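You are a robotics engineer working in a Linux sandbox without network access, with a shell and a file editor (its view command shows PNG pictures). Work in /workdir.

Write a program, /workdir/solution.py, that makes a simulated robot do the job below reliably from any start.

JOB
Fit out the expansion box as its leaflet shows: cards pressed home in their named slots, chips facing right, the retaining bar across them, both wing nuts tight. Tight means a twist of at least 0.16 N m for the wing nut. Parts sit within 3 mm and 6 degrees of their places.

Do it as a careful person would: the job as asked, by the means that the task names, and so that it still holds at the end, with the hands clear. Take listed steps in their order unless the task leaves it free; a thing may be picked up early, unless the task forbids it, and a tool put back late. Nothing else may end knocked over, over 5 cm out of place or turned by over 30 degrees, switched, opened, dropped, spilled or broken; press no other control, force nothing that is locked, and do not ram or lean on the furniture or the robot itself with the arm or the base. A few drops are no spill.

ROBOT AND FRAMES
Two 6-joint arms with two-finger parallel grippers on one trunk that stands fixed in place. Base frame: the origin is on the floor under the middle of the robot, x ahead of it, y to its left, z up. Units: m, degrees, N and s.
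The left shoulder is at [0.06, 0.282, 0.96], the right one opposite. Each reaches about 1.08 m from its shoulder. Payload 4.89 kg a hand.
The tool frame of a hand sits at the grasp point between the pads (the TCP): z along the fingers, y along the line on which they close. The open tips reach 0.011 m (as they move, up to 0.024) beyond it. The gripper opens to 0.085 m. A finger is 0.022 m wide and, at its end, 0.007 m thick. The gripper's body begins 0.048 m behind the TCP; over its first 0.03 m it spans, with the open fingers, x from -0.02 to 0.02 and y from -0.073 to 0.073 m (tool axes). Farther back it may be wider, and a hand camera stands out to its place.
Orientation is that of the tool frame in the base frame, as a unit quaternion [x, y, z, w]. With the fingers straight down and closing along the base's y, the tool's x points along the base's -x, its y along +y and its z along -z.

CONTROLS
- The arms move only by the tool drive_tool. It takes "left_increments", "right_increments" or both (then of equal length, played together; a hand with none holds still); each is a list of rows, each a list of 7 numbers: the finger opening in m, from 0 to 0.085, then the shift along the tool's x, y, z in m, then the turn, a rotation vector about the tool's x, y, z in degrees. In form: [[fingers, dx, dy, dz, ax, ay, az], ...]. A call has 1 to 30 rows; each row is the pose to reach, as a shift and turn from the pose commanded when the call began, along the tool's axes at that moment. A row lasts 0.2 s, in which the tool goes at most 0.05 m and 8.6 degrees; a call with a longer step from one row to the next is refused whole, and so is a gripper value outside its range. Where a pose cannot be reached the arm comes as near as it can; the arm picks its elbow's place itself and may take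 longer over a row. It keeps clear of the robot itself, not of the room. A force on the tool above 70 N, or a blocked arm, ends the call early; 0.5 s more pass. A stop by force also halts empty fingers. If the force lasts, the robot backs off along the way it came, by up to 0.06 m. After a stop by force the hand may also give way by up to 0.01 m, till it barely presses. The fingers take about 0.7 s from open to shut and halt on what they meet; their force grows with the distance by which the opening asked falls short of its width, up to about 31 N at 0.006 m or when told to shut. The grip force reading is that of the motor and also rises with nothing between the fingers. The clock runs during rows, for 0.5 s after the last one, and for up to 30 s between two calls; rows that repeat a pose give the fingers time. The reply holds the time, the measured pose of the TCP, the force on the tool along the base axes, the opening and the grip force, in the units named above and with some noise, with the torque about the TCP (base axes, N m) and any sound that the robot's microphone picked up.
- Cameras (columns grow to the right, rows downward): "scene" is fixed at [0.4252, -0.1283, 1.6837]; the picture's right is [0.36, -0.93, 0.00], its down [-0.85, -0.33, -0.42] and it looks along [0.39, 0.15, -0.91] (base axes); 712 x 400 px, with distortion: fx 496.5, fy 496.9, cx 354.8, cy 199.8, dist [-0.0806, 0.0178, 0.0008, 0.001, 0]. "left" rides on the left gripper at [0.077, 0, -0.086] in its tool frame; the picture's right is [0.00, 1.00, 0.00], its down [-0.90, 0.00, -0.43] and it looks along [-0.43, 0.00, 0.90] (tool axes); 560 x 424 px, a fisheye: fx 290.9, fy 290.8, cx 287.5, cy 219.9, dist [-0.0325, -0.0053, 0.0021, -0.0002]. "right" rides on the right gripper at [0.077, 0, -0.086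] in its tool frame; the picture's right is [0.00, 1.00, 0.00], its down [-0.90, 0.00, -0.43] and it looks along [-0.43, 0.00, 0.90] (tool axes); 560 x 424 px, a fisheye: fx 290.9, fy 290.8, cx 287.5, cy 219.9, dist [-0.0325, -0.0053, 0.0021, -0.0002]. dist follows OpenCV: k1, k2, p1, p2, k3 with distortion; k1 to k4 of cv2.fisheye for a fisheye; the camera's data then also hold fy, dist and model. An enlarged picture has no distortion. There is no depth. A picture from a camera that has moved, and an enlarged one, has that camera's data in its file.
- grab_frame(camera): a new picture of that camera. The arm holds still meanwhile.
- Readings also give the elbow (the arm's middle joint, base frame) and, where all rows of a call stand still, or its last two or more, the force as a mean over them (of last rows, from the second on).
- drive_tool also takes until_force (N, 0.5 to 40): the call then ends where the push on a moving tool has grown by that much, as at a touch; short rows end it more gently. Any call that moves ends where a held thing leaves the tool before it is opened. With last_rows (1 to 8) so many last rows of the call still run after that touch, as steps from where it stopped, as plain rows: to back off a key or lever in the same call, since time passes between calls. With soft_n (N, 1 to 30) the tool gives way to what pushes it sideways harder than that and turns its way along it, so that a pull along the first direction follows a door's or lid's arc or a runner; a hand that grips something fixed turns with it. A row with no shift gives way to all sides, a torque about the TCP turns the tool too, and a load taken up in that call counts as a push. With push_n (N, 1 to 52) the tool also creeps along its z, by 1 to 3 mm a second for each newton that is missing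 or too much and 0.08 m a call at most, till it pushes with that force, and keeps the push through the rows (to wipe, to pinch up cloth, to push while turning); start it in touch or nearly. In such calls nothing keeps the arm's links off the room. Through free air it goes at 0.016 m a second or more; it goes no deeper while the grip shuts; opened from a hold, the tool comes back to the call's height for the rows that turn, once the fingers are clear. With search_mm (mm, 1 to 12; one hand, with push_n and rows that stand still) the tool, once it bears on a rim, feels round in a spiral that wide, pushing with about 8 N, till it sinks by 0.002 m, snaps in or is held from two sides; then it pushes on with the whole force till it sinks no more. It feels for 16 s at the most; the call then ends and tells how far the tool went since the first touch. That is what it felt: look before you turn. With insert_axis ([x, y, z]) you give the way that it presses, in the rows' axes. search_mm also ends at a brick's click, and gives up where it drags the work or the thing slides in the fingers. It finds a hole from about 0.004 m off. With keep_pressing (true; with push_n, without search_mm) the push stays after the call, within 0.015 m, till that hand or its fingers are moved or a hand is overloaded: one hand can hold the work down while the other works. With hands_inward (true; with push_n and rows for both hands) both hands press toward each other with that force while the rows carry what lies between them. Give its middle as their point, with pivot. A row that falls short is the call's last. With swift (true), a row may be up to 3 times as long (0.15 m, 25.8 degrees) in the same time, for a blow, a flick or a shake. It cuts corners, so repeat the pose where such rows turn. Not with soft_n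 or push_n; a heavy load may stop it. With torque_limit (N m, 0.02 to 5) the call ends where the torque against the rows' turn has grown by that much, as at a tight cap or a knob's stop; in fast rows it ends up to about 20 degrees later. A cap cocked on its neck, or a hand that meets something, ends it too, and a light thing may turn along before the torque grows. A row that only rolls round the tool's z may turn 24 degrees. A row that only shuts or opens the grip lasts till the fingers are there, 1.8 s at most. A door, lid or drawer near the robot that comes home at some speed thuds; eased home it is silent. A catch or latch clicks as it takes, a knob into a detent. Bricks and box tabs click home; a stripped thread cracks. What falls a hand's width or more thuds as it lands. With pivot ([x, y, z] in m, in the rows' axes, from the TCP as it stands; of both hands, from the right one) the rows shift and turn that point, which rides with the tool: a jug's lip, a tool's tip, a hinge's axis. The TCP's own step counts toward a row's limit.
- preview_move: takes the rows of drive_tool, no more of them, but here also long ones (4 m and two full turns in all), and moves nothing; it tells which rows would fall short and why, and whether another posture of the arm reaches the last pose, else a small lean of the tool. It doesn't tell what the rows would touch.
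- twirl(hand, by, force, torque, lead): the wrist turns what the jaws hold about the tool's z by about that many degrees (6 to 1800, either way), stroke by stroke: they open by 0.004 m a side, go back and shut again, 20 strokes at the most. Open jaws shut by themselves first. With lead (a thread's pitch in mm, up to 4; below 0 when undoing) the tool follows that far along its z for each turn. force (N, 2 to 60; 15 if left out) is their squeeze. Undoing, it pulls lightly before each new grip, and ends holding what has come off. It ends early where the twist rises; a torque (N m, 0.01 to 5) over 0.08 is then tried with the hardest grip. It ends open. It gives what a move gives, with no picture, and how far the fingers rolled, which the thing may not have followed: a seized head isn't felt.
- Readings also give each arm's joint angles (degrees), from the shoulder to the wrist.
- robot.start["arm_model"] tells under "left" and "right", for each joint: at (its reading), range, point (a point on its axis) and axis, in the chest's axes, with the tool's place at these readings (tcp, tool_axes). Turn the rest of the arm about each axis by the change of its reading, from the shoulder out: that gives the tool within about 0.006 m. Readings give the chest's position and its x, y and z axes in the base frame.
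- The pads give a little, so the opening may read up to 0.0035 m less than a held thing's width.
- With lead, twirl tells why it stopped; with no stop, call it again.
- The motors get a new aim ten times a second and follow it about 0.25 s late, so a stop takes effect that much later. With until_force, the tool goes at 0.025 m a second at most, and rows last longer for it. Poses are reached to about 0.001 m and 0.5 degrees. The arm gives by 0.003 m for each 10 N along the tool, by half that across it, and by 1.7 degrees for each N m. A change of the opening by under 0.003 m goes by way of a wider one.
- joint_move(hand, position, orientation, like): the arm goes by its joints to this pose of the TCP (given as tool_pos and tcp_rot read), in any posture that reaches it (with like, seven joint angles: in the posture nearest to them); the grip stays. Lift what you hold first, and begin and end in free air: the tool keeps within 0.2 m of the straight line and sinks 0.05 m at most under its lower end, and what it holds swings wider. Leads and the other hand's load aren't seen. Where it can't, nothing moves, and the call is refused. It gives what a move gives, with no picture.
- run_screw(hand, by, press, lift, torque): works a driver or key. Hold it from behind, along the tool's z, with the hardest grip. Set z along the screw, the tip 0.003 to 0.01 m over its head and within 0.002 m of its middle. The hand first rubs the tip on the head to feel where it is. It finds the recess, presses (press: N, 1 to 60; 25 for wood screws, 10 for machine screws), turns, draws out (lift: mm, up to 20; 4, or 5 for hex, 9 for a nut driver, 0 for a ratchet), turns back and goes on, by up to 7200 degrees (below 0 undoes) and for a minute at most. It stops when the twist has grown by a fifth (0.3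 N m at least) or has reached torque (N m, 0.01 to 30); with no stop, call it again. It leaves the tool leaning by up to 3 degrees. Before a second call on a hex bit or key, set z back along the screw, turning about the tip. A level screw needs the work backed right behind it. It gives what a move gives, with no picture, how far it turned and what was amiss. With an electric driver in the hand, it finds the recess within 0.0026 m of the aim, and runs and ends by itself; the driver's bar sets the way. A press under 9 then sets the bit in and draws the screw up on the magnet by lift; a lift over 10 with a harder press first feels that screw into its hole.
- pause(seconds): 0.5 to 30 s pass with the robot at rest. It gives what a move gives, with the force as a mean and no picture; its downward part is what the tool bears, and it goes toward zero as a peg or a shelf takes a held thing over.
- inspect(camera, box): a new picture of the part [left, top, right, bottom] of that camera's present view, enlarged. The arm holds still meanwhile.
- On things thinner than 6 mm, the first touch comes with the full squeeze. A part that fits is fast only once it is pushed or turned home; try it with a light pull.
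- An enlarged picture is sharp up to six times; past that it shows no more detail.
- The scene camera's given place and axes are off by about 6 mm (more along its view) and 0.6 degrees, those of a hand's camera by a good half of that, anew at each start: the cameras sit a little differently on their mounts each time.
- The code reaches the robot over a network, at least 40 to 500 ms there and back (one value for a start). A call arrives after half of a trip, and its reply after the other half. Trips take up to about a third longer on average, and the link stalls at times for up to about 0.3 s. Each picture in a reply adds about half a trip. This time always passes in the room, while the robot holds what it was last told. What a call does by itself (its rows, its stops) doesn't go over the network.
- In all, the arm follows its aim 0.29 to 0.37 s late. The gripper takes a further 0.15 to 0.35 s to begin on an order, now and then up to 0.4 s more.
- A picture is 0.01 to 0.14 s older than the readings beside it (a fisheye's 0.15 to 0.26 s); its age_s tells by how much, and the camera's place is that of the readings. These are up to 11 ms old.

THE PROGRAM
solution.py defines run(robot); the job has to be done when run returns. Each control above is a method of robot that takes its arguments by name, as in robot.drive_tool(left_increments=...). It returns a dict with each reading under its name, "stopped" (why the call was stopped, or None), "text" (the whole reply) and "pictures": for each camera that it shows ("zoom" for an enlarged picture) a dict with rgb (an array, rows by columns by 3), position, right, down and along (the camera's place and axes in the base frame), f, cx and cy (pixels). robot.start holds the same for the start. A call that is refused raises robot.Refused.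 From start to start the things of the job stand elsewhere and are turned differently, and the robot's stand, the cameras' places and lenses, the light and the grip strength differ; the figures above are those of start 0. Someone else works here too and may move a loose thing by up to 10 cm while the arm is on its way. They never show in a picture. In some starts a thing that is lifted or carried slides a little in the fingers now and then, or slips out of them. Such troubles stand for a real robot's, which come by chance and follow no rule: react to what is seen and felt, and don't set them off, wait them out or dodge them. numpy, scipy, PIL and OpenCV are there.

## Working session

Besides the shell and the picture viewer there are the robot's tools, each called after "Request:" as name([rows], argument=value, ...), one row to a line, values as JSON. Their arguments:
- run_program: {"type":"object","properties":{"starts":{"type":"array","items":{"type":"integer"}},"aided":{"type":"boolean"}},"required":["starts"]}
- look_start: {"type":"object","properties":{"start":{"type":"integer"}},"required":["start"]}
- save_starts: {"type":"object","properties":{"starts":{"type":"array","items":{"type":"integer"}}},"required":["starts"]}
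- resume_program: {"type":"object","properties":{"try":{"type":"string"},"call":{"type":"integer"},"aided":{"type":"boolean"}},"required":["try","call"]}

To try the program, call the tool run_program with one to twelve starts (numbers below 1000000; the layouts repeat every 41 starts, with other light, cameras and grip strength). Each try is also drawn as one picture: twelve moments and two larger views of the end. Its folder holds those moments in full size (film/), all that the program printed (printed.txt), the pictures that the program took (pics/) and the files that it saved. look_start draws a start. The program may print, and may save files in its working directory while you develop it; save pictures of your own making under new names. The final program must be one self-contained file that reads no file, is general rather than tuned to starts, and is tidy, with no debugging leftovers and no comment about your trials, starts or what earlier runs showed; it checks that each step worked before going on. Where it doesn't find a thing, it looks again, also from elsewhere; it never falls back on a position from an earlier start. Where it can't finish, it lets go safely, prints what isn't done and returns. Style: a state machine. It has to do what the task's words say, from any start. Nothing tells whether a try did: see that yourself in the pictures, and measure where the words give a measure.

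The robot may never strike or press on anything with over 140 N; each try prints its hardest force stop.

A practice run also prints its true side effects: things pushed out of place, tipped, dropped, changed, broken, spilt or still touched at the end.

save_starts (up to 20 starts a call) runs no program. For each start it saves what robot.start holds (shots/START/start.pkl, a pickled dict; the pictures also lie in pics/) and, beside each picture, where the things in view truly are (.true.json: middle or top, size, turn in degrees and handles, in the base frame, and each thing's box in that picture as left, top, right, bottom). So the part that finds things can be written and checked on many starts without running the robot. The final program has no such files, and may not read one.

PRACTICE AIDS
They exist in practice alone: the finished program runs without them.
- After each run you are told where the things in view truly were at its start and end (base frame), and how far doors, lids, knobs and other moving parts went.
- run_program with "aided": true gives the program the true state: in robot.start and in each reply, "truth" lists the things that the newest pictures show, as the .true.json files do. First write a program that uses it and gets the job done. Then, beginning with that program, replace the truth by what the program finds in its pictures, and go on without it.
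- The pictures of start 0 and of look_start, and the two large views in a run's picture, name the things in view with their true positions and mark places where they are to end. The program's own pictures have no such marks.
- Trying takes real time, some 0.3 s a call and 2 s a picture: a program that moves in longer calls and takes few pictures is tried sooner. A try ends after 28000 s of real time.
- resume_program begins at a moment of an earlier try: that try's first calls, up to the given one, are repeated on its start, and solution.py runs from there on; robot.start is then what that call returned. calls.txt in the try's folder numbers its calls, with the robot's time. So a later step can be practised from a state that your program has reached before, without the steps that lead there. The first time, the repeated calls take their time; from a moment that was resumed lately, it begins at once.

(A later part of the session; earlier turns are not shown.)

```bash
cd /workdir/dev; cat src/g_moves.py src/h_looks.py
```

```text
# -------------------------------------------------------------------------------- getting about

LEAST_SLACK = 0.008


class Workplace:
    """What stands where, and how the arms get about in it."""

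    def __init__(self, robot):
        self.arms = [Arm(robot, name) for name in SIDES]
        self.arms[0].partner, self.arms[1].partner = self.arms[::-1]
        self.arm = self.arms[0]         # the one at work; the other is parked
        self.parts = parts_in_order()
        self.part = self.parts[0]       # the one whose turn it is
        self.box = None
        self.wall = None                # origin on the table's back edge, x to the right along it
        self.backdrop = []              # pose and solids of the leaflet and the wall
        self.stands = []                # pose and solids of the card holder and the bar's rest

    @property
    def table(self):
        return TABLE_HEIGHT if self.box is None else self.box[2, 3]

    def standing(self, but=None):
        """Pose and solids of the box, the stands and the parts that lie somewhere."""
        things = [] if self.box is None else [(self.box, BOX_SOLIDS), *self.stands]
        for part in self.parts:
            place = self.box @ part.seat if part.seated else part.pose
            if place is not None and part is not but and all(arm.load is not part for arm in self.arms):
                things.append((place, part.shape.solids))
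        return things

    def obstacles(self, but=None):
        return np.vstack([put(place, shell(solids)) for place, solids in [*self.standing(but), (self.box, TUB_SOLIDS)]])

    def room(self, arm, tool, opening, cargo=NO_POINTS):
        """How far hand, cargo (points in the tool's frame), wrist and forearm are from the leaflet and the wall."""
        return min(gap_to(self.backdrop, put(tool, np.vstack([hand_points(opening), cargo])), 0.05),
                   gap_to(self.backdrop, arm.posture(tool).links, 0.05 + LINK_RADIUS) - LINK_RADIUS)

    def raised(self, arm, tool, opening, cargo=NO_POINTS):
        """The pose, lifted until wrist, hand and cargo pass over everything low."""
        top = max([place[2, 3] + (solids * place[2, :3]).max(1).sum(1).max() for place, solids in self.standing()],
                  default=self.table + 0.3)
        top += 0.012 + 0.01 * bool(len(cargo)) + 0.03 * any(part.lost is not None for part in self.parts)
        lowest = min(put(tool, np.vstack([hand_points(opening), cargo]))[:, 2].min(),
                     arm.posture(tool).links[:, 2].min() - LINK_RADIUS)
        return shifted(tool, UP * max(0, top - lowest))

    def within_reach(self, arm, tool, slack=0.03, room=0.035, cargo=NO_POINTS):
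        """The pose, moved from or toward the shoulder until the arm can take it, clear of the backdrop."""
        step = 0.008 * direction(heading(tool[:3, 3] - arm.shoulder))
        for _ in range(70):
            if not arm.posture(tool).folded:
                break
            tool = shifted(tool, step)
        for _ in range(70):
            if arm.posture(tool).slack >= slack and self.room(arm, tool, arm.opening, cargo) >= room \
                    or arm.posture(shifted(tool, -step)).folded:
                break
            tool = shifted(tool, -step)
        return tool

    def travel(self, arm, goal, opening=None):
        """Up, across and down to a pose; the wrist turns the way that keeps it within its range."""
        cargo = arm.cargo()
        wide = max(arm.width, opening or 0)
        start, end = self.raised(arm, arm.aim, wide, cargo), self.raised(arm, goal, wide, cargo)
        before, after = arm.posture(start), arm.posture(end)
        yaw = (after.swing - after.roll) - (before.swing - before.roll)
        unwound = end @ level((0, 0, 0), yaw)
        way = []
        for share in np.linspace(0, 1, int(max(norm(end[:3, 3] - start[:3, 3]) / 0.035, abs(yaw) / 7.5)) + 2):
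            tool = self.raised(arm, between(start, unwound, share) @ level((0, 0, 0), -share * yaw), wide, cargo)
            way.append(self.within_reach(arm, tool, cargo=cargo))
        start, end = (self.within_reach(arm, tool, LEAST_SLACK / 2, 0) for tool in (start, end))
        if opening is not None:
            if norm(start - arm.aim) > 0.005:
                arm.move(start, rest=0)
            arm.opening = opening
        arm.move(start, *way, end, goal)

    def park(self, arm):
        """Out of the other arm's way, with the camera on the box."""
        middle = np.array([1.0, 0, 0]) if self.box is None else self.box[:3, 3]
        points = [arm.shoulder + 0.44 * direction(swing * arm.side) + 0.16 * UP for swing in range(0, 121, 15)]
        point = next(point for point in points if norm((point - middle)[:2]) > 0.42
                     and arm.side * (heading(point) - heading(middle)) > 25)
        place = tool_pose(point, heading(middle - point), 25)
        if norm(place - arm.aim) > 0.03:
            self.travel(arm, place, None if arm.load else WIDE_OPEN)

    def use(self, arm):
        if arm is not self.arm:
            self.park(self.arm)
            self.arm = arm
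        return arm

    def nearest_arm(self, point):
        return min(self.arms, key=lambda arm: norm(point - arm.shoulder) - 0.12 * (arm is self.arm))

    def look_at(self, arm, point, away, turn=0.0, lean=0, aside=0.0):
        """Aims a hand's camera at a point from so far away, as nearly as reach and room allow."""
        yaw = heading(point - arm.shoulder) + turn
        for lean in range(lean, lean - 45, -4):
            back = np.radians(lean + 18)
            eye = point + away * (np.cos(back) * UP - np.sin(back) * direction(yaw)) + aside * direction(yaw + 90)
            tool = tool_pose(eye, yaw, lean) @ pose(-CAMERA_MOUNT[:3, 3])
            if not arm.posture(tool).folded and (eye - arm.shoulder) @ direction(yaw) > 0.25:
                break
        self.travel(arm, self.within_reach(arm, self.raised(arm, tool, WIDE_OPEN, arm.cargo())),
                    None if arm.load else WIDE_OPEN)


# -------------------------------------------------------------------------------------- looking

CALIBRATION_VIEWS = ((0.26, 0, 0), (0.25, 70, 0), (0.27, 45, 25), (0.27, -45, 25), (0.25, -70, 0), (0.2, 0, -12))
CASTS = np.float32([(1 + warmth, 1, 1 - warmth) for warmth in (0, 0.05, -0.05, 0.1, -0.1)])
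BOX_RIM = corners([block(0.115, (-0.08, 0.063), RIM * np.ones(2))])


class Lookout(Workplace):
    """Finds and measures things with the hands' cameras."""

    def blockers(self, but=None):
        """Whatever may hide something from a camera, apart from the hands. The box comes first."""
        loads = [(arm.tool @ arm.held, arm.load.shape.solids) for arm in self.arms if arm.load and arm.load is not but]
        return [*self.standing(but), *self.backdrop, *loads]

    def box_near(self, point):
        """The box's pose, if a look at a point shows it under any of the colour casts that a camera may have."""
        arm = self.use(self.nearest_arm(point))
        self.look_at(arm, point, 0.5, lean=10)
        picture = arm.whole_view().lens
        options = [(*option, cast) for cast in CASTS for option in hunt_box(View(arm, picture, cast))]
        cost, place, cast = min(options, key=RANK, default=(1, None, 1))
        if cost < 0.48:
            arm.balance = arm.balance * cast
            return place

    def leaflet_views(self, arm, away):
        """Three pictures side by side of what is behind the box, the middle one first."""
        point = self.box[:3, 3] + 0.12 * UP + 0.1 * direction(heading(self.box[:3, 3]))
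        views = []
        for aside in (-0.06, 0, 0.06):
            self.look_at(arm, point, away, lean=30, aside=aside)
            views.append(arm.whole_view())
        return [views[1], views[0], views[2]]

    def fence_off(self, views):
        """Measures the leaflet and the wall, which is taken to begin at the table's back edge."""
        found = find_leaflet(views, self.box)
        if found is None:
            raise Trouble("the leaflet is not to be seen")
        leaflet, half, back, top = found
        board = (leaflet @ pose(turn=(-np.degrees(np.arctan2(back, top)), 0, 0)),
                 [block(half + 0.006, (-0.008, 0.03), (0, np.hypot(back, top) + 0.006))])
        self.wall = find_back_edge(views, leaflet, [board])
        if self.wall is None:
            self.wall = leaflet @ pose((0, back + 0.035, 0))
        self.backdrop = [board, (self.wall, [block(2, (0, 2), 1)])]

    def calibrate(self, arm):
        """Takes an arm into use; the first time, measures its camera's seat and colours on the box."""
        self.use(arm)
        if not arm.calibrated:
            views = []
            for away, turn, lean in CALIBRATION_VIEWS:
                self.look_at(arm, put(self.box, UP * RIM), away, turn, lean)
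                views.append(arm.view(put(self.box, BOX_RIM)))
            self.box = calibrate_camera(views, self.box, self.blockers()[1:])
            arm.balance, arm.calibrated = arm.balance * white_balance(views, self.box), True
        return arm

    def measure_box(self, arm):
        """Measures the box anew. Returns whether it still stands where it stood."""
        before = self.box
        for away in (None, 0.25, 0.4):
            if away:
                self.look_at(arm, put(self.box, UP * RIM), away)
            guesses = [place for _, place in hunt_box(arm.whole_view(), before)[:2]] if away else [self.box]
            for guess in guesses:
                guess = level((*guess[:2, 3], self.table), heading(guess[:3, 0]))
                place, share = locate([arm.view(put(guess, BOX_RIM))], BOX, guess, (0.006, 0.006, 0.0003, 0, 0, 2),
                                      self.blockers()[1:])
                if share > BOX.trust:
                    self.box = place
                    return not away and norm((place - before)[:3, 3]) < 0.005
        raise Trouble("the box is not to be seen")

    def measure(self, arm, part, guess, spread, more_views=()):
        """The part's pose, if the camera shows it near a guess."""
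        model = part.model if tilt(guess) < 15 else part.shape.loose
        view = arm.view(put(guess, part.shape.points), max(0.01, *spread[:3]))
        for views, trust in [([*more_views, view], 0.85)] * len(more_views) + [([view], 1)]:
            place, share = locate(views, model, guess, spread, self.blockers(part))
            if share > trust * model.trust:
                return place

    def side_views(self, points):
        """The parked hand's view of points near the box, set right by the box in the same picture."""
        if norm((points.mean(0) - self.box[:3, 3])) > 0.25:
            return []
        view = self.arm.partner.view(np.vstack([put(self.box, BOX_RIM), points]))
        place, share = locate([view], BOX, self.box, (0.012, 0.012, 0.012, 0.4, 0.4, 0.4), self.blockers()[1:])
        view.tool = self.box @ inv(place) @ view.tool
        return [view] if share > BOX.trust else []

    def measure_held(self, arm, more_views=None):
        """Measures how the part sits in the fingers, and returns by how much that has changed.
        A card shows its tilt only to the other hand's camera."""
        part, before = arm.load, arm.cargo()
        arm.come_to_rest()
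        if more_views is None:
            more_views = self.side_views(put(arm.tool, before)) if part.shape is not NUT else []
        guess = arm.tool @ arm.held
        play = part.shape.play if tilt(guess) < 15 else (0.006, 0.006, 0.006, 6, 6, 6)
        for wider in (1, 2.5):
            seen = self.measure(arm, part, guess, np.multiply(play, wider), more_views)
            if seen is not None:
                arm.held = inv(arm.tool) @ seen
                return np.abs(arm.cargo() - before).max()
        arm.slipped = True
        raise Trouble(f"the {part.name} is not to be seen in the {arm.name} hand")

    def measure_offered(self, giver):
        """The same for a part between both hands. Held by a small patch, it may have swung far about that."""
        part, before = giver.load, giver.cargo()
        others = [giver.partner] * giver.partner.calibrated
        if not giver.grasp.firm:
            views = [arm.view(put(giver.tool, before), 0.04) for arm in (*others, giver)]
            hinge, fits = UP * (tip_depth(giver.width) - 0.004), []
            for angle in range(-72, 73, 12):
                guess = giver.tool @ turned(giver.held, hinge, (0, angle, 0))
                place, share = locate(views, part.shape.loose, guess, (0.006, 0.004, 0.006, 5, 7, 5), self.blockers(part))
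                fits.append((share - 0.08 * bool(angle), place))
            share, place = max(fits, key=RANK)
            if share > part.shape.loose.trust:
                giver.held = inv(giver.tool) @ place
        self.measure_held(giver, [arm.view(put(giver.tool, giver.cargo())) for arm in others])
        return np.abs(giver.cargo() - before).max()

    def search_points(self, part):
        """Where to look for a part: where it went missing or its like were seen, then along the table."""
        near = [part.lost] + [p.origin[:3, 3] for p in self.parts[::-1] if p.shape is part.shape and p.origin is not None]
        along = self.wall[:3, 0] * (1 if part.shape is CARD else -1)
        points = [point for point in near if point is not None][:1]
        points += [self.box[:3, 3] + step * along for step in (0.27, 0, -0.27, 0.42, -0.42)]
        return [np.r_[point[:2], self.table + 0.02] for point in points]

    def seen_in_box(self, arm, part, height):
        """The pose of a part, if it is in its place or within a height over it."""
        self.look_at(arm, put(self.box, part.seat[:3, 3]), 0.2)
        self.measure_box(arm)
        guess = shifted(self.box @ part.seat, UP * height / 2)
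        if part.shape is NUT:
            return self.measure(arm, part, guess, (0.0015, 0.0015, height / 2, 6, 6, 90))
        if part.shape is BAR:
            return self.measure(arm, part, guess, (height / 4, height / 4, height, 200 * height, 300 * height, 1))
        views = [arm.view(put(guess, corners(CARD_SOLIDS)), 0.02), self.face_view(arm, guess, 0.1)]
        spread = (0.002, 0.001 + height / 6, 0.002 + height / 2, 250 * height, 1 + 60 * height, 1)
        return self.read_card(arm, part, guess, spread, views)

    def search(self, part):
        """Looks for a part from one place after another; any likely sight of it gets a closer look."""
        seat = put(self.box, part.seat[:3, 3])
        if part.lost is not None and norm((part.lost - seat)[:2]) < 0.03:
            place = self.seen_in_box(self.calibrate(self.nearest_arm(seat)), part, part.shape.entry + 0.004)
            if place is not None:
                return place
        examined = []
        for point in self.search_points(part):
            arm = self.calibrate(self.nearest_arm(point))
            self.look_at(arm, point, 0.35)
            view = arm.view([point], 0.2)
            for sightings in (self.laid_out,) if part.lost is None else (self.fallen, self.laid_out):
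                for examine, guess in sightings(view, part):
                    earlier = [spot for way, spot in examined if way == examine and norm(spot - guess[:3, 3]) < 0.02]
                    if self.is_free(part, guess) and len(earlier) < 1 + (part.lost is None):
                        examined.append((examine, guess[:3, 3]))
                        place = examine(self.calibrate(self.nearest_arm(guess[:3, 3])), part, guess)
                        if place is not None and self.is_free(part, place):
                            return place

    def is_free(self, part, place):
        """Whether a place is over the table and not that of another such part."""
        x, y, _ = put(inv(self.wall), place[:3, 3])
        return abs(x) < 0.62 and -0.5 < y < 0 and all(
            norm((other.pose - place)[:3, 3]) > 0.012 for other in self.parts
            if other is not part and other.shape is part.shape and other.pose is not None)

    def laid_out(self, view, part):
        """Sightings of a part that stands as it is laid out: each a way to examine it and a guess of its pose."""
        screens = [(self.box, [block(0.115, (-0.08, 0.063), (0, STUD_TOP + 0.02))]), *self.backdrop]
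        if part.shape is NUT:
            options, examine = hunt_specks(view, self.table, screens), self.examine_nut
        elif part.shape is BAR:
            options, examine = hunt_bar(view, part.model, self.table, screens), self.examine_bar
        else:
            options, examine = hunt_card(view, part.model, self.table, screens)[:2], self.examine_card
        return [(examine, guess) for cost, guess in options if cost < 0.55]

    def fallen(self, view, part):
        """Sightings of a part that may lie anyhow, and last the spot beneath where it went missing."""
        points = self.clue(view, part).blobs(part.shape.area)[:5]
        points.sort(key=lambda point: norm((point - part.lost)[:2]))
        beneath = np.minimum(part.lost, (np.inf, np.inf, self.table + part.shape.radius / 2))
        return [(self.examine_fallen, pose(point)) for point in [*points[:3], beneath]]

    def clue(self, view, part):
        things = [*self.standing(part), (self.box, TUB_SOLIDS), (self.box, [block(2, 2, (-0.1, 0))])]
        lookalikes = [(self.box, BOX_SOLIDS), *self.backdrop] + [(self.box, TUB_SOLIDS)] * (part.colour == GREEN)
        if part.colour == STEEL:
            lookalikes = [(place, np.add(solids, block(0.003, 0.003, 0.002))) for place, solids in [*things[:-1], *self.backdrop]
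                          if solids is not HOLDER_SOLIDS and solids is not REST_SOLIDS]
        return Clue(view, part.colour, things, lookalikes)

    def examine_fallen(self, arm, part, guess):
        shape, views = part.shape, []
        points, margin = guess[None, :3, 3], shape.radius + 0.025
        for stations in (((0, 0), (0, 0.09), (0, -0.09)), ((-30, 0.04), (20, -0.04))):
            for lean, aside in stations:
                self.look_at(arm, points.mean(0), 0.24, lean=lean, aside=aside)
                views.append(arm.view(points, margin))
            share, place = locate_loose([self.clue(view, part) for view in views], shape, points.mean(0),
                                        self.blockers(part), self.table)
            if share > shape.loose.trust:
                return place
            if share < (0.2 if shape is BAR else 0.35):
                break
            points, margin = put(place, corners(shape.solids)), 0.03

    def face_view(self, arm, place, aside):
        """A view of an upright card from so far off its plane, on the arm's side of it if above 0."""
        toward = place[:3, 0] @ direction(heading(arm.shoulder - place[:3, 3]))
        self.look_at(arm, put(place, (np.copysign(1, toward) * aside - 0.06 * toward, 0, 0)), 0.2)
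        return arm.view(put(place, corners(CARD_SOLIDS)), 0.02)

    def examine_card(self, arm, card, guess):
        view = self.face_view(arm, guess, 0.08)
        options = [place for _, place in hunt_card(view, card.model, self.table, self.backdrop)]
        guess = next((place for place in options if norm((place - guess)[:3, 3]) < 0.04), guess)
        return self.read_card(arm, card, guess, (0.005, 0.006, 0.002, 3, 3, 4), [view])

    def read_card(self, arm, card, guess, spread, views):
        """The pose of an upright card, chips toward +x, or None. Adds views until it is clear where the chips are."""
        blockers = self.blockers(card)
        for aside in (None, -0.08, 0.14, -0.14):
            if aside:
                views.append(self.face_view(arm, guess, aside))
            place, share = locate(views, card.model, guess, spread, blockers)
            if share < card.model.trust:
                return None
            side = chip_side(views, place, blockers)
            if abs(side) > 0.5:
                return place @ level((0, 0, 0), 0 if side > 0 else 180)

    def examine_bar(self, arm, bar, guess):
        self.look_at(arm, guess[:3, 3], 0.25)
        views, blockers = [arm.view(put(guess, corners(BAR_SOLIDS)), 0.015)], self.blockers(bar)
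        place, share = locate(views, bar.model, guess, (0.012, 0.006, 0.002, 1, 2, 3), blockers)
        if share > 0.88 * bar.model.trust and bar_ends(views, bar.model, place, blockers) > 0.52:
            return place

    def examine_nut(self, arm, nut, guess):
        """The pose of an upright nut, or None. A second view tells how high it stands."""
        self.look_at(arm, guess[:3, 3], 0.22)
        views = [arm.view([guess[:3, 3]], 0.035)]
        guess = hunt_nut(views[0], nut.model, guess[:3, 3])[0][1]
        place, share = locate(views, nut.model, guess, (0.002, 0.002, 0.0005, 0, 0, 6))
        if share > nut.model.trust:
            self.look_at(arm, place[:3, 3], 0.22, aside=0.07 * arm.side)
            views.append(arm.view([place[:3, 3]], 0.035))
            place, share = locate(views, nut.model, place, (0.003, 0.003, 0.008, 0, 0, 3), self.blockers(nut))
        return place if share > nut.model.trust else None
```

```bash
cd /workdir/dev; cat src/i_plans.py
```

```text
# ------------------------------------------------------------------------------ choosing grasps

APPROACH = 0.05         # the last stretch to a part, which the fingers go along their own axis
STRADDLE = 0.015        # opening with which the pads clear a nut's hub and push its wings
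AROUND = 0.044          # opening with which they pass round the wings
STROKE = 104.0          # how far the wrist turns to each side of its middle


def backed(tool, way):
    return tool @ pose((0, 0, -way))


def hand_gap(giver, taker):
    """How far apart two hands keep on one part while the one grasp comes and the other goes."""
    if not 45 < tilt(inv(giver.tool) @ taker.tool) < 155:
        return -1.0
    hand = np.vstack([hand_points(giver.width), hand_points(giver.opening)])
    other, gap = [*hand_solids(taker.width), *hand_solids(taker.opening)], 0.018
    for going, coming in ((0, 0), (0, 0.025), (0.025, 0)):
        if gap > 0:
            gap = distance(put(inv(backed(taker.tool, coming)) @ backed(giver.tool, going), hand), other, gap)
    return gap


def clearance(tool, links, opening, points):
    """The least distance from the hand, the wrist and the forearm to any of the points, up to 0.01."""
    local = put(inv(tool), points)
    near = (np.abs(local[:, 1]) < 0.085) & (np.abs(local[:, 0] - 0.024) < 0.086) & (local[:, 2] < 0.035)
    links = links[links[:, 2] < points[:, 2].max(initial=0) + LINK_RADIUS + 0.01]
    return min([distance(local[near], hand_solids(opening), 0.01)]
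               + [norm(points - link, axis=1).min() - LINK_RADIUS for link in links])


class Planner(Lookout):
    """Weighs the ways to take a part up, to pass it from hand to hand and to set it in."""

    def ease(self, arm, tools, opening, low):
        """Up to 1.4: how well an arm stands at all these poses, clear of low points; -inf if it cannot."""
        postures = [arm.posture(tool) for tool in tools]
        slack, roll = min(p.slack for p in postures), max(abs(p.roll) for p in postures)
        if slack < LEAST_SLACK or roll > ROLL_RANGE or any(p.folded or p.cramped for p in postures):
            return -np.inf
        room = gap = np.inf
        for tool, p in zip(tools, postures):
            lowest = min(put(tool, hand_points(opening))[:, 2].min() + 0.002, p.links[:, 2].min() - LINK_RADIUS - 0.02)
            room = min(room, self.room(arm, tool, opening))
            gap = min(gap, lowest - self.table, clearance(tool, p.links, opening, low))
            if room < 0.003 or gap < 0.0005:
                return -np.inf
        return (min(slack / 0.04, 1) * 0.6 + min(room / 0.05, 1) * 0.4 + min(gap / 0.004, 1) * 0.4
                - max(0.012 - room, 0) * 80 - roll / 1000)

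    def best_seat(self, arm, part, grasp, low):
        """The ease and the pose of the best way to set in a part that is held so."""
        shape, held, best = part.shape, inv(grasp.tool), (-np.inf, None)
        for yaw in shape.turns if grasp.firm else ():
            seat = self.box @ part.seat @ level((0, 0, 0), yaw)
            tools = [seat @ level(UP * shape.release, turn) @ grasp.tool for turn in shape.sweep]
            if best[0] < 1.3 and np.ptp([arm.posture(tool).roll for tool in tools]) < 180:
                above = self.raised(arm, tools[0], grasp.width, put(held, shape.points))
                best = max(best, (self.ease(arm, [*tools, above], grasp.width + 0.006, low), seat),
                           key=RANK)
        return best

    def choose_grasp(self, part, place, dearest=np.inf):
        """Score, arm and grasp that serve best at both ends, or else for taking the part up from a place."""
        shape, low, best = part.shape, self.obstacles(but=part), (-np.inf, None, None)
        around = np.vstack([low, put(place, shell(shape.solids))])

        def options():
            yield from shape.grasps
            if best[0] < -1.6:
                yield from nut_pinches(place) if shape is NUT else shape.makeshifts

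        for grasp in options():
            tool = place @ grasp.tool
            lean = 180 - tilt(tool)
            if lean > 65 or grasp.cost > dearest or 1.4 - grasp.cost - lean / 40 - 3 * (not grasp.firm) <= best[0]:
                continue
            start = backed(tool, APPROACH)
            for arm in self.arms:
                cost = part.cost(grasp) + lean / 40 + 0.15 * (arm is not self.arm)
                ease = self.ease(arm, [tool, backed(tool, 0.02), shifted(tool, UP * shape.lift)], grasp.opening, low)
                if ease - cost > best[0]:
                    ease = min(ease, self.ease(arm, [start, shifted(start, UP * 0.03)], grasp.opening, around))
                if ease - cost > best[0]:
                    score = max(min(ease, self.best_seat(arm, part, grasp, low)[0]), ease - 3) - cost
                    best = max(best, (score, arm, grasp), key=RANK)
        return best

    def inland(self, points):
        """How far points lie within the ring of the things on the table, and so surely on it."""
        known = np.vstack([self.obstacles(but=self.part), self.backdrop[0][0][:3, 3],
                           *(part.origin[:3, 3] for part in self.parts if part.origin is not None)])
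        hull = cv2.convexHull(np.float32(known[:, :2]))
        return np.array([cv2.pointPolygonTest(hull, tuple(point[:2]), True) for point in points])

    def free_spots(self, low):
        """Points of the table that lie among the things on it, but not close to any."""
        grid = put(self.box, [(x, y, 0) for x, y in itertools.product(np.arange(-0.4, 0.41, 0.03), repeat=2)])
        return [point for point in grid[self.inland(grid) > 0]
                if norm(low[:, :2] - point[:2], axis=1).min() > 0.04 and gap_to(self.backdrop, [point], 1) > 0.05]

    def shoves(self, part):
        """Ways to push a part into free space: how promising it is, where a finger tip is to meet the part,
        by what shift it goes on, and the pose in which that should leave the part."""
        shape, things = part.shape, [*self.standing(part), (self.box, TUB_SOLIDS), *self.backdrop]
        skin, middle = shape.skin, put(part.pose, shape.middle)
        body, least = put(part.pose, skin), min(gap_to(things, put(part.pose, skin) + UP * 0.002, 0) - 0.0008, -0.001)
        for yaw, aside in itertools.product(range(0, 360, 30), (0, 0.4, -0.4, 0.8, -0.8) if shape is not NUT else (0,)):
            along, across, _ = put(inv(level(middle, yaw)), body).T
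            lane = body[np.argsort(along)][np.abs(across[np.argsort(along)] - aside * across.max()) < 0.006]
            for top in {lane[0, 2], lane[:, 2].max()}:
                height = max(top - 0.0045, self.table + 0.0008)
                tip = np.r_[lane[np.argmax(lane[:, 2] > height + 0.001), :2], height]
                lever = (middle - tip) * (1, 1, 0)
                for way in (0.012, 0.025, 0.04, 0.06):
                    shift = way * direction(yaw)
                    turn = np.degrees(np.cross(shift, lever) / (0.3 * shape.radius ** 2 + lever @ lever)) * (shape is not NUT)
                    after = shifted(turned(part.pose, tip, turn), shift)
                    if gap_to(things, put(after, skin) + UP * 0.002, 0) < least:
                        break
                    yield gap_to(things, put(after, shape.middle)[None] + UP * 0.03, 0.1) + way / 4, tip, shift, after

    def choose_shove(self, part):
        """Arm, first pose and shift of a push after which a part is likely to be grasped; None if there is none."""
        low, options = self.obstacles(but=part), []
        around = np.vstack([low, put(part.pose, part.shape.skin)])
        shoves = sorted(self.shoves(part), key=RANK, reverse=True)
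        inland = self.inland([put(place, part.shape.middle) for place in (part.pose, *(s[3] for s in shoves))])
        for promise, tip, shift, after in itertools.compress(shoves, inland[1:] > min(inland[0], 0) - 0.02):
            if len(options) < 40 and all(norm(after - other[4]) > 0.015 for other in options):
                for lean, arm, roll in itertools.product((0, 20, 40), self.arms, (0, 90, -90, 180)):
                    tool = tool_pose(tip, heading(tip - arm.shoulder), lean, tip_depth(0)) @ level((0, 0, 0), roll)
                    tool = shifted(tool, UP * (tip[2] - put(tool, hand_points(0))[:, 2].min()))
                    start, end = shifted(tool, -0.017 * shift / norm(shift)), shifted(tool, shift - 0.009 * shift / norm(shift))
                    if self.ease(arm, [start, shifted(start, UP * 0.02), shifted(start, UP * 0.05)], 0, around) > 0 \
                            and self.ease(arm, [tool, between(tool, end, 0.5), end, shifted(end, UP * 0.03)], 0, low) > 0:
                        tried = sum(max(shift @ other / norm(shift), 0) ** 2 for other in part.shoved)
                        score = max(self.choose_grasp(part, after, 4.5 if part.shape is NUT else 1.2)[0], 20 * promise - 12) - 3 * tried
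                        options.append((score, arm, start, (end - start)[:3, 3], after))
                        break
        return max(options, key=RANK)[1:] if options else None

    def choose_spot(self, arm):
        """A pose in which to put a nut down for a better grasp, as nearly upright as the hand allows."""
        low, best = self.obstacles(), (-np.inf, None)
        outline = np.vstack([NUT_MODEL.edges[:, 0], put(inv(arm.held), hand_points(arm.grasp.opening))])
        spots = sorted(self.free_spots(low), key=lambda point: norm(point - self.box[:3, 3]))
        for lean, roll, yaw in itertools.product(range(0, 65, 4), (0, 180), range(0, 360, 30)):
            stance = tool_pose((0, 0, 0), yaw, lean) @ level((0, 0, 0), roll) @ arm.held
            heights, slant = put(stance, outline)[:, 2], tilt(stance)
            fall = heights[:len(NUT_MODEL.edges)].min() - heights.min()
            for point in spots if fall < 0.006 else ():
                cost = slant / 45 + 2 * (slant > 35) + lean / 60 + 150 * fall + 2 * norm(point - self.box[:3, 3])
                if 1.4 - cost > best[0]:
                    place = shifted(stance, point - UP * heights.min())
                    tool = place @ inv(arm.held)
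                    ease = self.ease(arm, [tool, shifted(tool, UP * 0.04)], arm.grasp.opening, low)
                    best = max(best, (ease - cost, place), key=RANK)
        if best[1] is None:
            raise Trouble(f"there is no spot to put the {arm.load.name} down")
        return best[1]

    def choose_meeting(self, giver):
        """Where to hold a part out, and the grasp with which the other hand is to take it: one with which
        that hand can set it in, or else one that leaves room for such a grasp by the giver. If the hands
        have met already, the part stays where it is if it can."""
        part, low, giving = giver.load, self.obstacles(), giver.hold()

        @cache
        def final(arm, grasp):
            return self.best_seat(arm, part, grasp, low)[0] > -np.inf

        def suitable(grasps):
            yield from (grasp for grasp in grasps if final(giver.partner, grasp))
            yield from (grasp for grasp in grasps if any(
                final(giver, last) and hand_gap(grasp, last) > 0.004 for last in part.shape.grasps))

        gaps = {grasp: hand_gap(giving, grasp) for grasp in part.shape.grasps + part.shape.makeshifts[:500]}
        options = sorted((grasp for grasp in gaps if gaps[grasp] > 0.004), key=lambda grasp: (
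            part.cost(grasp) - gaps[grasp] / 0.012 + abs(tilt(inv(giving.tool) @ grasp.tool) - 90) / 90))
        here = giver.tool @ giver.held
        if norm((giver.partner.tool - here)[:3, 3]) < 0.2:
            for grasp in suitable([g for g in options if self.meeting_ease(giver, here, g, low) > -np.inf]):
                return here, grasp
        for grasp in suitable(options):
            place = self.meeting_place(giver, grasp, low)
            if place is not None:
                return place, grasp
        raise Trouble(f"the hands cannot pass the {part.name}")

    def meeting_ease(self, giver, place, taking, low):
        """How well both arms stand with the part between them at this place."""
        hands = (giver, place @ inv(giver.held)), (giver.partner, place @ taking.tool)
        links = [arm.posture(tool).links for arm, tool in hands]
        if norm(links[0][:, None] - links[1], axis=2).min() < 2 * LINK_RADIUS + 0.04:
            return -np.inf
        return min(self.ease(arm, [tool, backed(tool, 2 * APPROACH)], WIDE_OPEN, low) for arm, tool in hands)

    def meeting_place(self, giver, taking, low):
        """The best pose for a part between both hands: low, over the box, each hand from its own side."""
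        taker, shape, giving = giver.partner, giver.load.shape, giver.hold()
        up, left = -giving.tool[:3, 2] - taking.tool[:3, 2], giver.side * (taking.tool - giving.tool)[:3, 2]
        frame = pose(shape.middle)
        frame[:3, :3] = np.transpose([axis / norm(axis) for axis in (np.cross(left, up), left, up)])
        best = (-np.inf, None)
        for share, lean, turn, roll in itertools.product((0, 0.3, 0.6, 1), (0, 25, 50), (0, 25, -25), (0, 25, -25)):
            cost = share + (lean + abs(turn) + abs(roll)) / 150
            if 1.4 - cost <= best[0]:
                continue
            point = self.box[:3, 3] + share * ((0.55, 0, self.table) - self.box[:3, 3])
            place = level(point, heading(point) + turn) @ pose(turn=(roll, -lean, 0)) @ inv(frame)
            for arm, grasp in ((giver, giving), (taker, taking)):
                place = self.raised(arm, place @ grasp.tool, grasp.opening, put(inv(grasp.tool), shape.points))
                place = place @ inv(grasp.tool)
            place = shifted(place, UP * 0.02)
            best = max(best, (self.meeting_ease(giver, place, taking, low) - cost, place), key=RANK)
        return best[1]

    def spinners(self, arm, point):
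        """(ease, arm, pose) of ways to set the tool on a stud, leaning only if reach asks for it."""
        options = []
        for lean in (0, 3, 6, 9):
            tool = tool_pose(point + UP * 0.015 * np.radians(lean), heading(point - arm.shoulder), lean,
                             tip_depth(STRADDLE))
            for turn in (0, 45, -45):
                middle = tool @ level((0, 0, 0), turn - arm.posture(tool).roll)
                tools = [shifted(middle, UP * 0.02) @ level((0, 0, 0), roll)
                         for roll in np.linspace(-STROKE, STROKE, 7)]
                ease = self.ease(arm, tools, AROUND, NO_POINTS)
                if ease > -np.inf:
                    options.append((ease - lean / 30 + 0.15 * (arm is self.arm), arm, middle))
        return options
```

```bash
cd /workdir/runs; ls | tail -14; grep -v measure_offered 040_start53/dev.txt | sed -n '1,60p' | cut -c1-190; cat ../dev/off.py; cat ../dev/mv.py
```

```text
039_start4
039_start9
040_start41
040_start43
040_start44
040_start45
040_start46
040_start48
040_start49
040_start50
040_start53
040_start54
040_start56
040_start58
0s c0 find_box memory card left
11s c6 survey memory card left
193s c127 fit25 v39 carry/measure_held/measure left memory card share 0.68 moved [ 0.0  1.4 -9.6] [ 6.0  0.1 -0.2] err [-0.4  0.2 -1.0] yaw -0.5 tilt 6.0/6
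232s c158 the memory card is in place
258s c173 stopped: stopped in row 24 (right hand): the held thing left the tool; the commanded pose is now the measured one
258s c173 heard: thud
258s c173 TROUBLE carry the video card slipped out of the right hand
271s c183 fit32 v48 search/seen_in_box/read_card right video card share 0.01 moved [-2.7 -8.8 29.4] [ 1.2 -0.4 -0.5] err [33.6 69.7 57.3] yaw 83.3 tilt 1.3/51
284s c195 LOOSE fit40 v50-52 video card share 0.99 at [ 836.5 -117.0  758.0] err [ 0.1  0.3 -1.0] yaw -0.0 tilt 50.7/51 18s
284s c195 grasp video card right makeshift w53 at [-0.6  0.0 -7.4] lean 45 cost 0.60 world lean 6 38s
327s c204 take True width 53.8/53.4 [0.1 0.3 0.1]
329s c206 hand_over video card right
329s c206 meeting [ 827.2 -103.3  948.2] tilt 81 makeshift w4 at [ -0.0 -33.0 -55.5] lean 90 cost 0.29 gap 18 3s
366s c223 take True width 5.7/4.5 [-0.9  1.1 -0.1]
373s c226 hand_over video card left
373s c226 meeting [ 850.5 -115.9  984.7] tilt 52 firm w12 at [  0.0   2.2 -32.9] lean 5 cost 0.00 gap 18 6s
456s c276 the video card is in place
521s c327 the sound card is in place
575s c368 the disk card is in place
611s c394 fit98 v93 carry/measure_held/measure left printer card share 0.65 moved [ 0.0 -0.2 -0.1] [ 0.4 -0.0 -0.0] err [-0.5 -0.1 -0.1] yaw -0.2 tilt 0.3/1
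636s c410 the printer card is in place
681s c443 fit110 v106 check_seat/seen_in_box/measure right retaining bar share 0.92 moved [-0.8 -0.5 -1.8] [0.1 0.5 0.2] err [-1.3  0.4  1.7] yaw -0.0 tilt 0.5/0
681s c443 TROUBLE check_seat the retaining bar does not sit in its place
684s c445 grasp retaining bar right firm w20 at [ 15.8  -0.0 -10.9] lean 15 cost 0.12 world lean 15 1s
689s c448 fit111 v107 _run_code/pick/measure right retaining bar share 0.85 moved [ 3.8  0.8 -0.2] [ 0.0 -0.4 -0.1] err [-1.2 -3.6  1.4] yaw -0.2 tilt 0.1/0
708s c466 fit114 v110 carry/measure_held/measure left retaining bar share 0.81 moved [-3.9 -0.1 -5.4] [ 0.4 -0.1 -0.1] err [ 0.2  0.1 -0.5] yaw -0.2 tilt 0.7/0
732s c484 fit120 v116 check_seat/seen_in_box/measure right retaining bar share 0.93 moved [-0.4 -0.9 -1.5] [-0.0  0.5  0.0] err [-0.9  1.1  2.0] yaw -0.3 tilt 0.5/0
732s c484 TROUBLE check_seat the retaining bar does not sit in its place
736s c486 grasp retaining bar right firm w20 at [ 15.8  -0.0 -10.9] lean 15 cost 0.12 world lean 15 1s
740s c489 fit121 v117 _run_code/pick/measure right retaining bar share 0.75 moved [ 2.4  0.9 -0.1] [ 0.0 -0.2 -0.1] err [-0.4 -1.5  1.8] yaw -0.4 tilt 0.3/0
778s c521 fit130 v126 check_seat/seen_in_box/measure right retaining bar share 0.89 moved [-0.9 -0.4 -1.4] [-0.0  0.6  0.3] err [-1.4  0.4  2.2] yaw 0.0 tilt 0.6/0
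778s c521 TROUBLE check_seat the retaining bar does not sit in its place
782s c523 grasp retaining bar right firm w20 at [ 15.8  -0.0 -10.9] lean 15 cost 0.12 world lean 16 0s
786s c526 fit131 v127 _run_code/pick/measure right retaining bar share 0.81 moved [ 0.7  1.4 -0.1] [ 0.0 -0.1 -0.2] err [-0.1 -0.5  2.1] yaw -0.2 tilt 0.5/0
830s c564 TROUBLE check_seat the retaining bar does not sit in its place
833s c566 grasp retaining bar right firm w20 at [ 15.8  -0.0 -10.9] lean 15 cost 0.12 world lean 15 1s
880s c606 the retaining bar is in place
1088s c730 the left wing nut is tight at 0.29 N m
1092s c732 the left wing nut is in place
1092s c732 grasp right wing nut left firm w33 at [-0.0 -6.1  7.1] lean 40 cost 0.00 world lean 40 6s
1316s c859 the right wing nut is tight at 0.27 N m
1319s c861 the right wing nut is in place
1319s c861 finish None right
"offline harness: load the sources, make Views out of logs"
import glob,os,pickle,types,time,sys
SRC=sorted(os.path.basename(p) for p in glob.glob('/workdir/dev/src/[a-p]_*.py'))
for n in SRC: exec(compile(open('/workdir/dev/src/'+n).read(),n,'exec'))
from PIL import Image, ImageDraw
from geo import stack
np.set_printoptions(precision=4,suppress=True,linewidth=170)
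class FArm:
    def __init__(s,name): s.name=name
def load(run):
    return pickle.load(open((glob.glob(f'/workdir/runs/{run}/log.pkl')+glob.glob(f'/workdir/runs/{run}_*/log.pkl'))[0],'rb'))
def mk(e):
    a=FArm(e['hand']); a.tool=e['tool']; a.width=e['width']; a.mount=e['mount']; a.balance=e['balance']; a.partner=a; v=View(a,e['pic']); v.e=e; v.hands=e.get('hands',v.hands); return v
def tr(e,name): return [t for t in e['truth'] if t['name']==name]
def tbox(L,e=None):
    for x in ([e] if e else [])+L:
        t=tr(x,'expansion box')
        if t: return level((*t[0]['centre'][:2],.74),t[0]['yaw'])@pose((0,.0085,0))
def tpose(t,shape):
    c=np.array(t['centre'],float); return level(c+UP*{CARD:.043,BAR:.004,NUT:-.0083}[shape],t['yaw'])
def draw(v,pts=(),scale=1,label='',col='magenta',im=None):
    if im is None:
        im=Image.fromarray(np.clip(v.image,0,255).astype(np.uint8)); im=im.resize((int(im.width*scale),int(im.height*scale)),Image.LANCZOS)
    d=ImageDraw.Draw(im)
    if len(pts):
        for u in (v.pixels(pts)+.5)*scale: d.rectangle([u[0]-.6,u[1]-.6,u[0]+.4,u[1]+.4],fill=col)
    d.text((3,3),label,fill='cyan'); return im
def sheet(ims,cols=3,name='a'):
    w=max(i.width for i in ims); h=max(i.height for i in ims); S=Image.new('RGB',(w*min(cols,len(ims)),h*((len(ims)+cols-1)//cols)))
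    for k,i in enumerate(ims): S.paste(i,(k%cols*w,k//cols*h))
    S.save(f'/workdir/view/{name}.png')
def model_of(name,loose=False):
    if loose: return LOOSE_BAR if 'bar' in name else LOOSE_NUT if 'nut' in name else LOOSE_CARD
    return BOX if 'box' in name else BAR_MODEL if 'bar' in name else NUT_MODEL if 'nut' in name else card_model(COLOURS[name.split()[0]])
def fakejob(L,n):
    "a Job with the state of view n, roughly"
    import lay
    j=Job(types.SimpleNamespace(start=lay.start(0))); e=L[n]; j.box=e['box']; j.backdrop=e['backdrop']; return j
"mv.py RUN:v12 RUN:f30 ... : views from several runs"
from off import *
ims=[]; sc=float(os.environ.get('S',.7)); cache_={}
for arg in sys.argv[1:]:
    run,a=arg.split(':')
    if run not in cache_: cache_.clear(); cache_[run]=load(run)
    L,F=cache_[run]
    if a[0]=='v': e=L[int(a[1:])]; ims.append(draw(mk(e),(),sc,arg))
    else:
        f=F[int(a[1:])]; v=mk(L[f['views'][-1]]); v.arm.mount=f['mount']; m=model_of(f['name'],f.get('loose'))
        ims.append(draw(v,put(f['place'],visible(v,m,f['place'],f['blockers'])[:,0]),sc,f"{arg} {f['share']:.2f}"))
sheet(ims,int(os.environ.get('C',3)))
```

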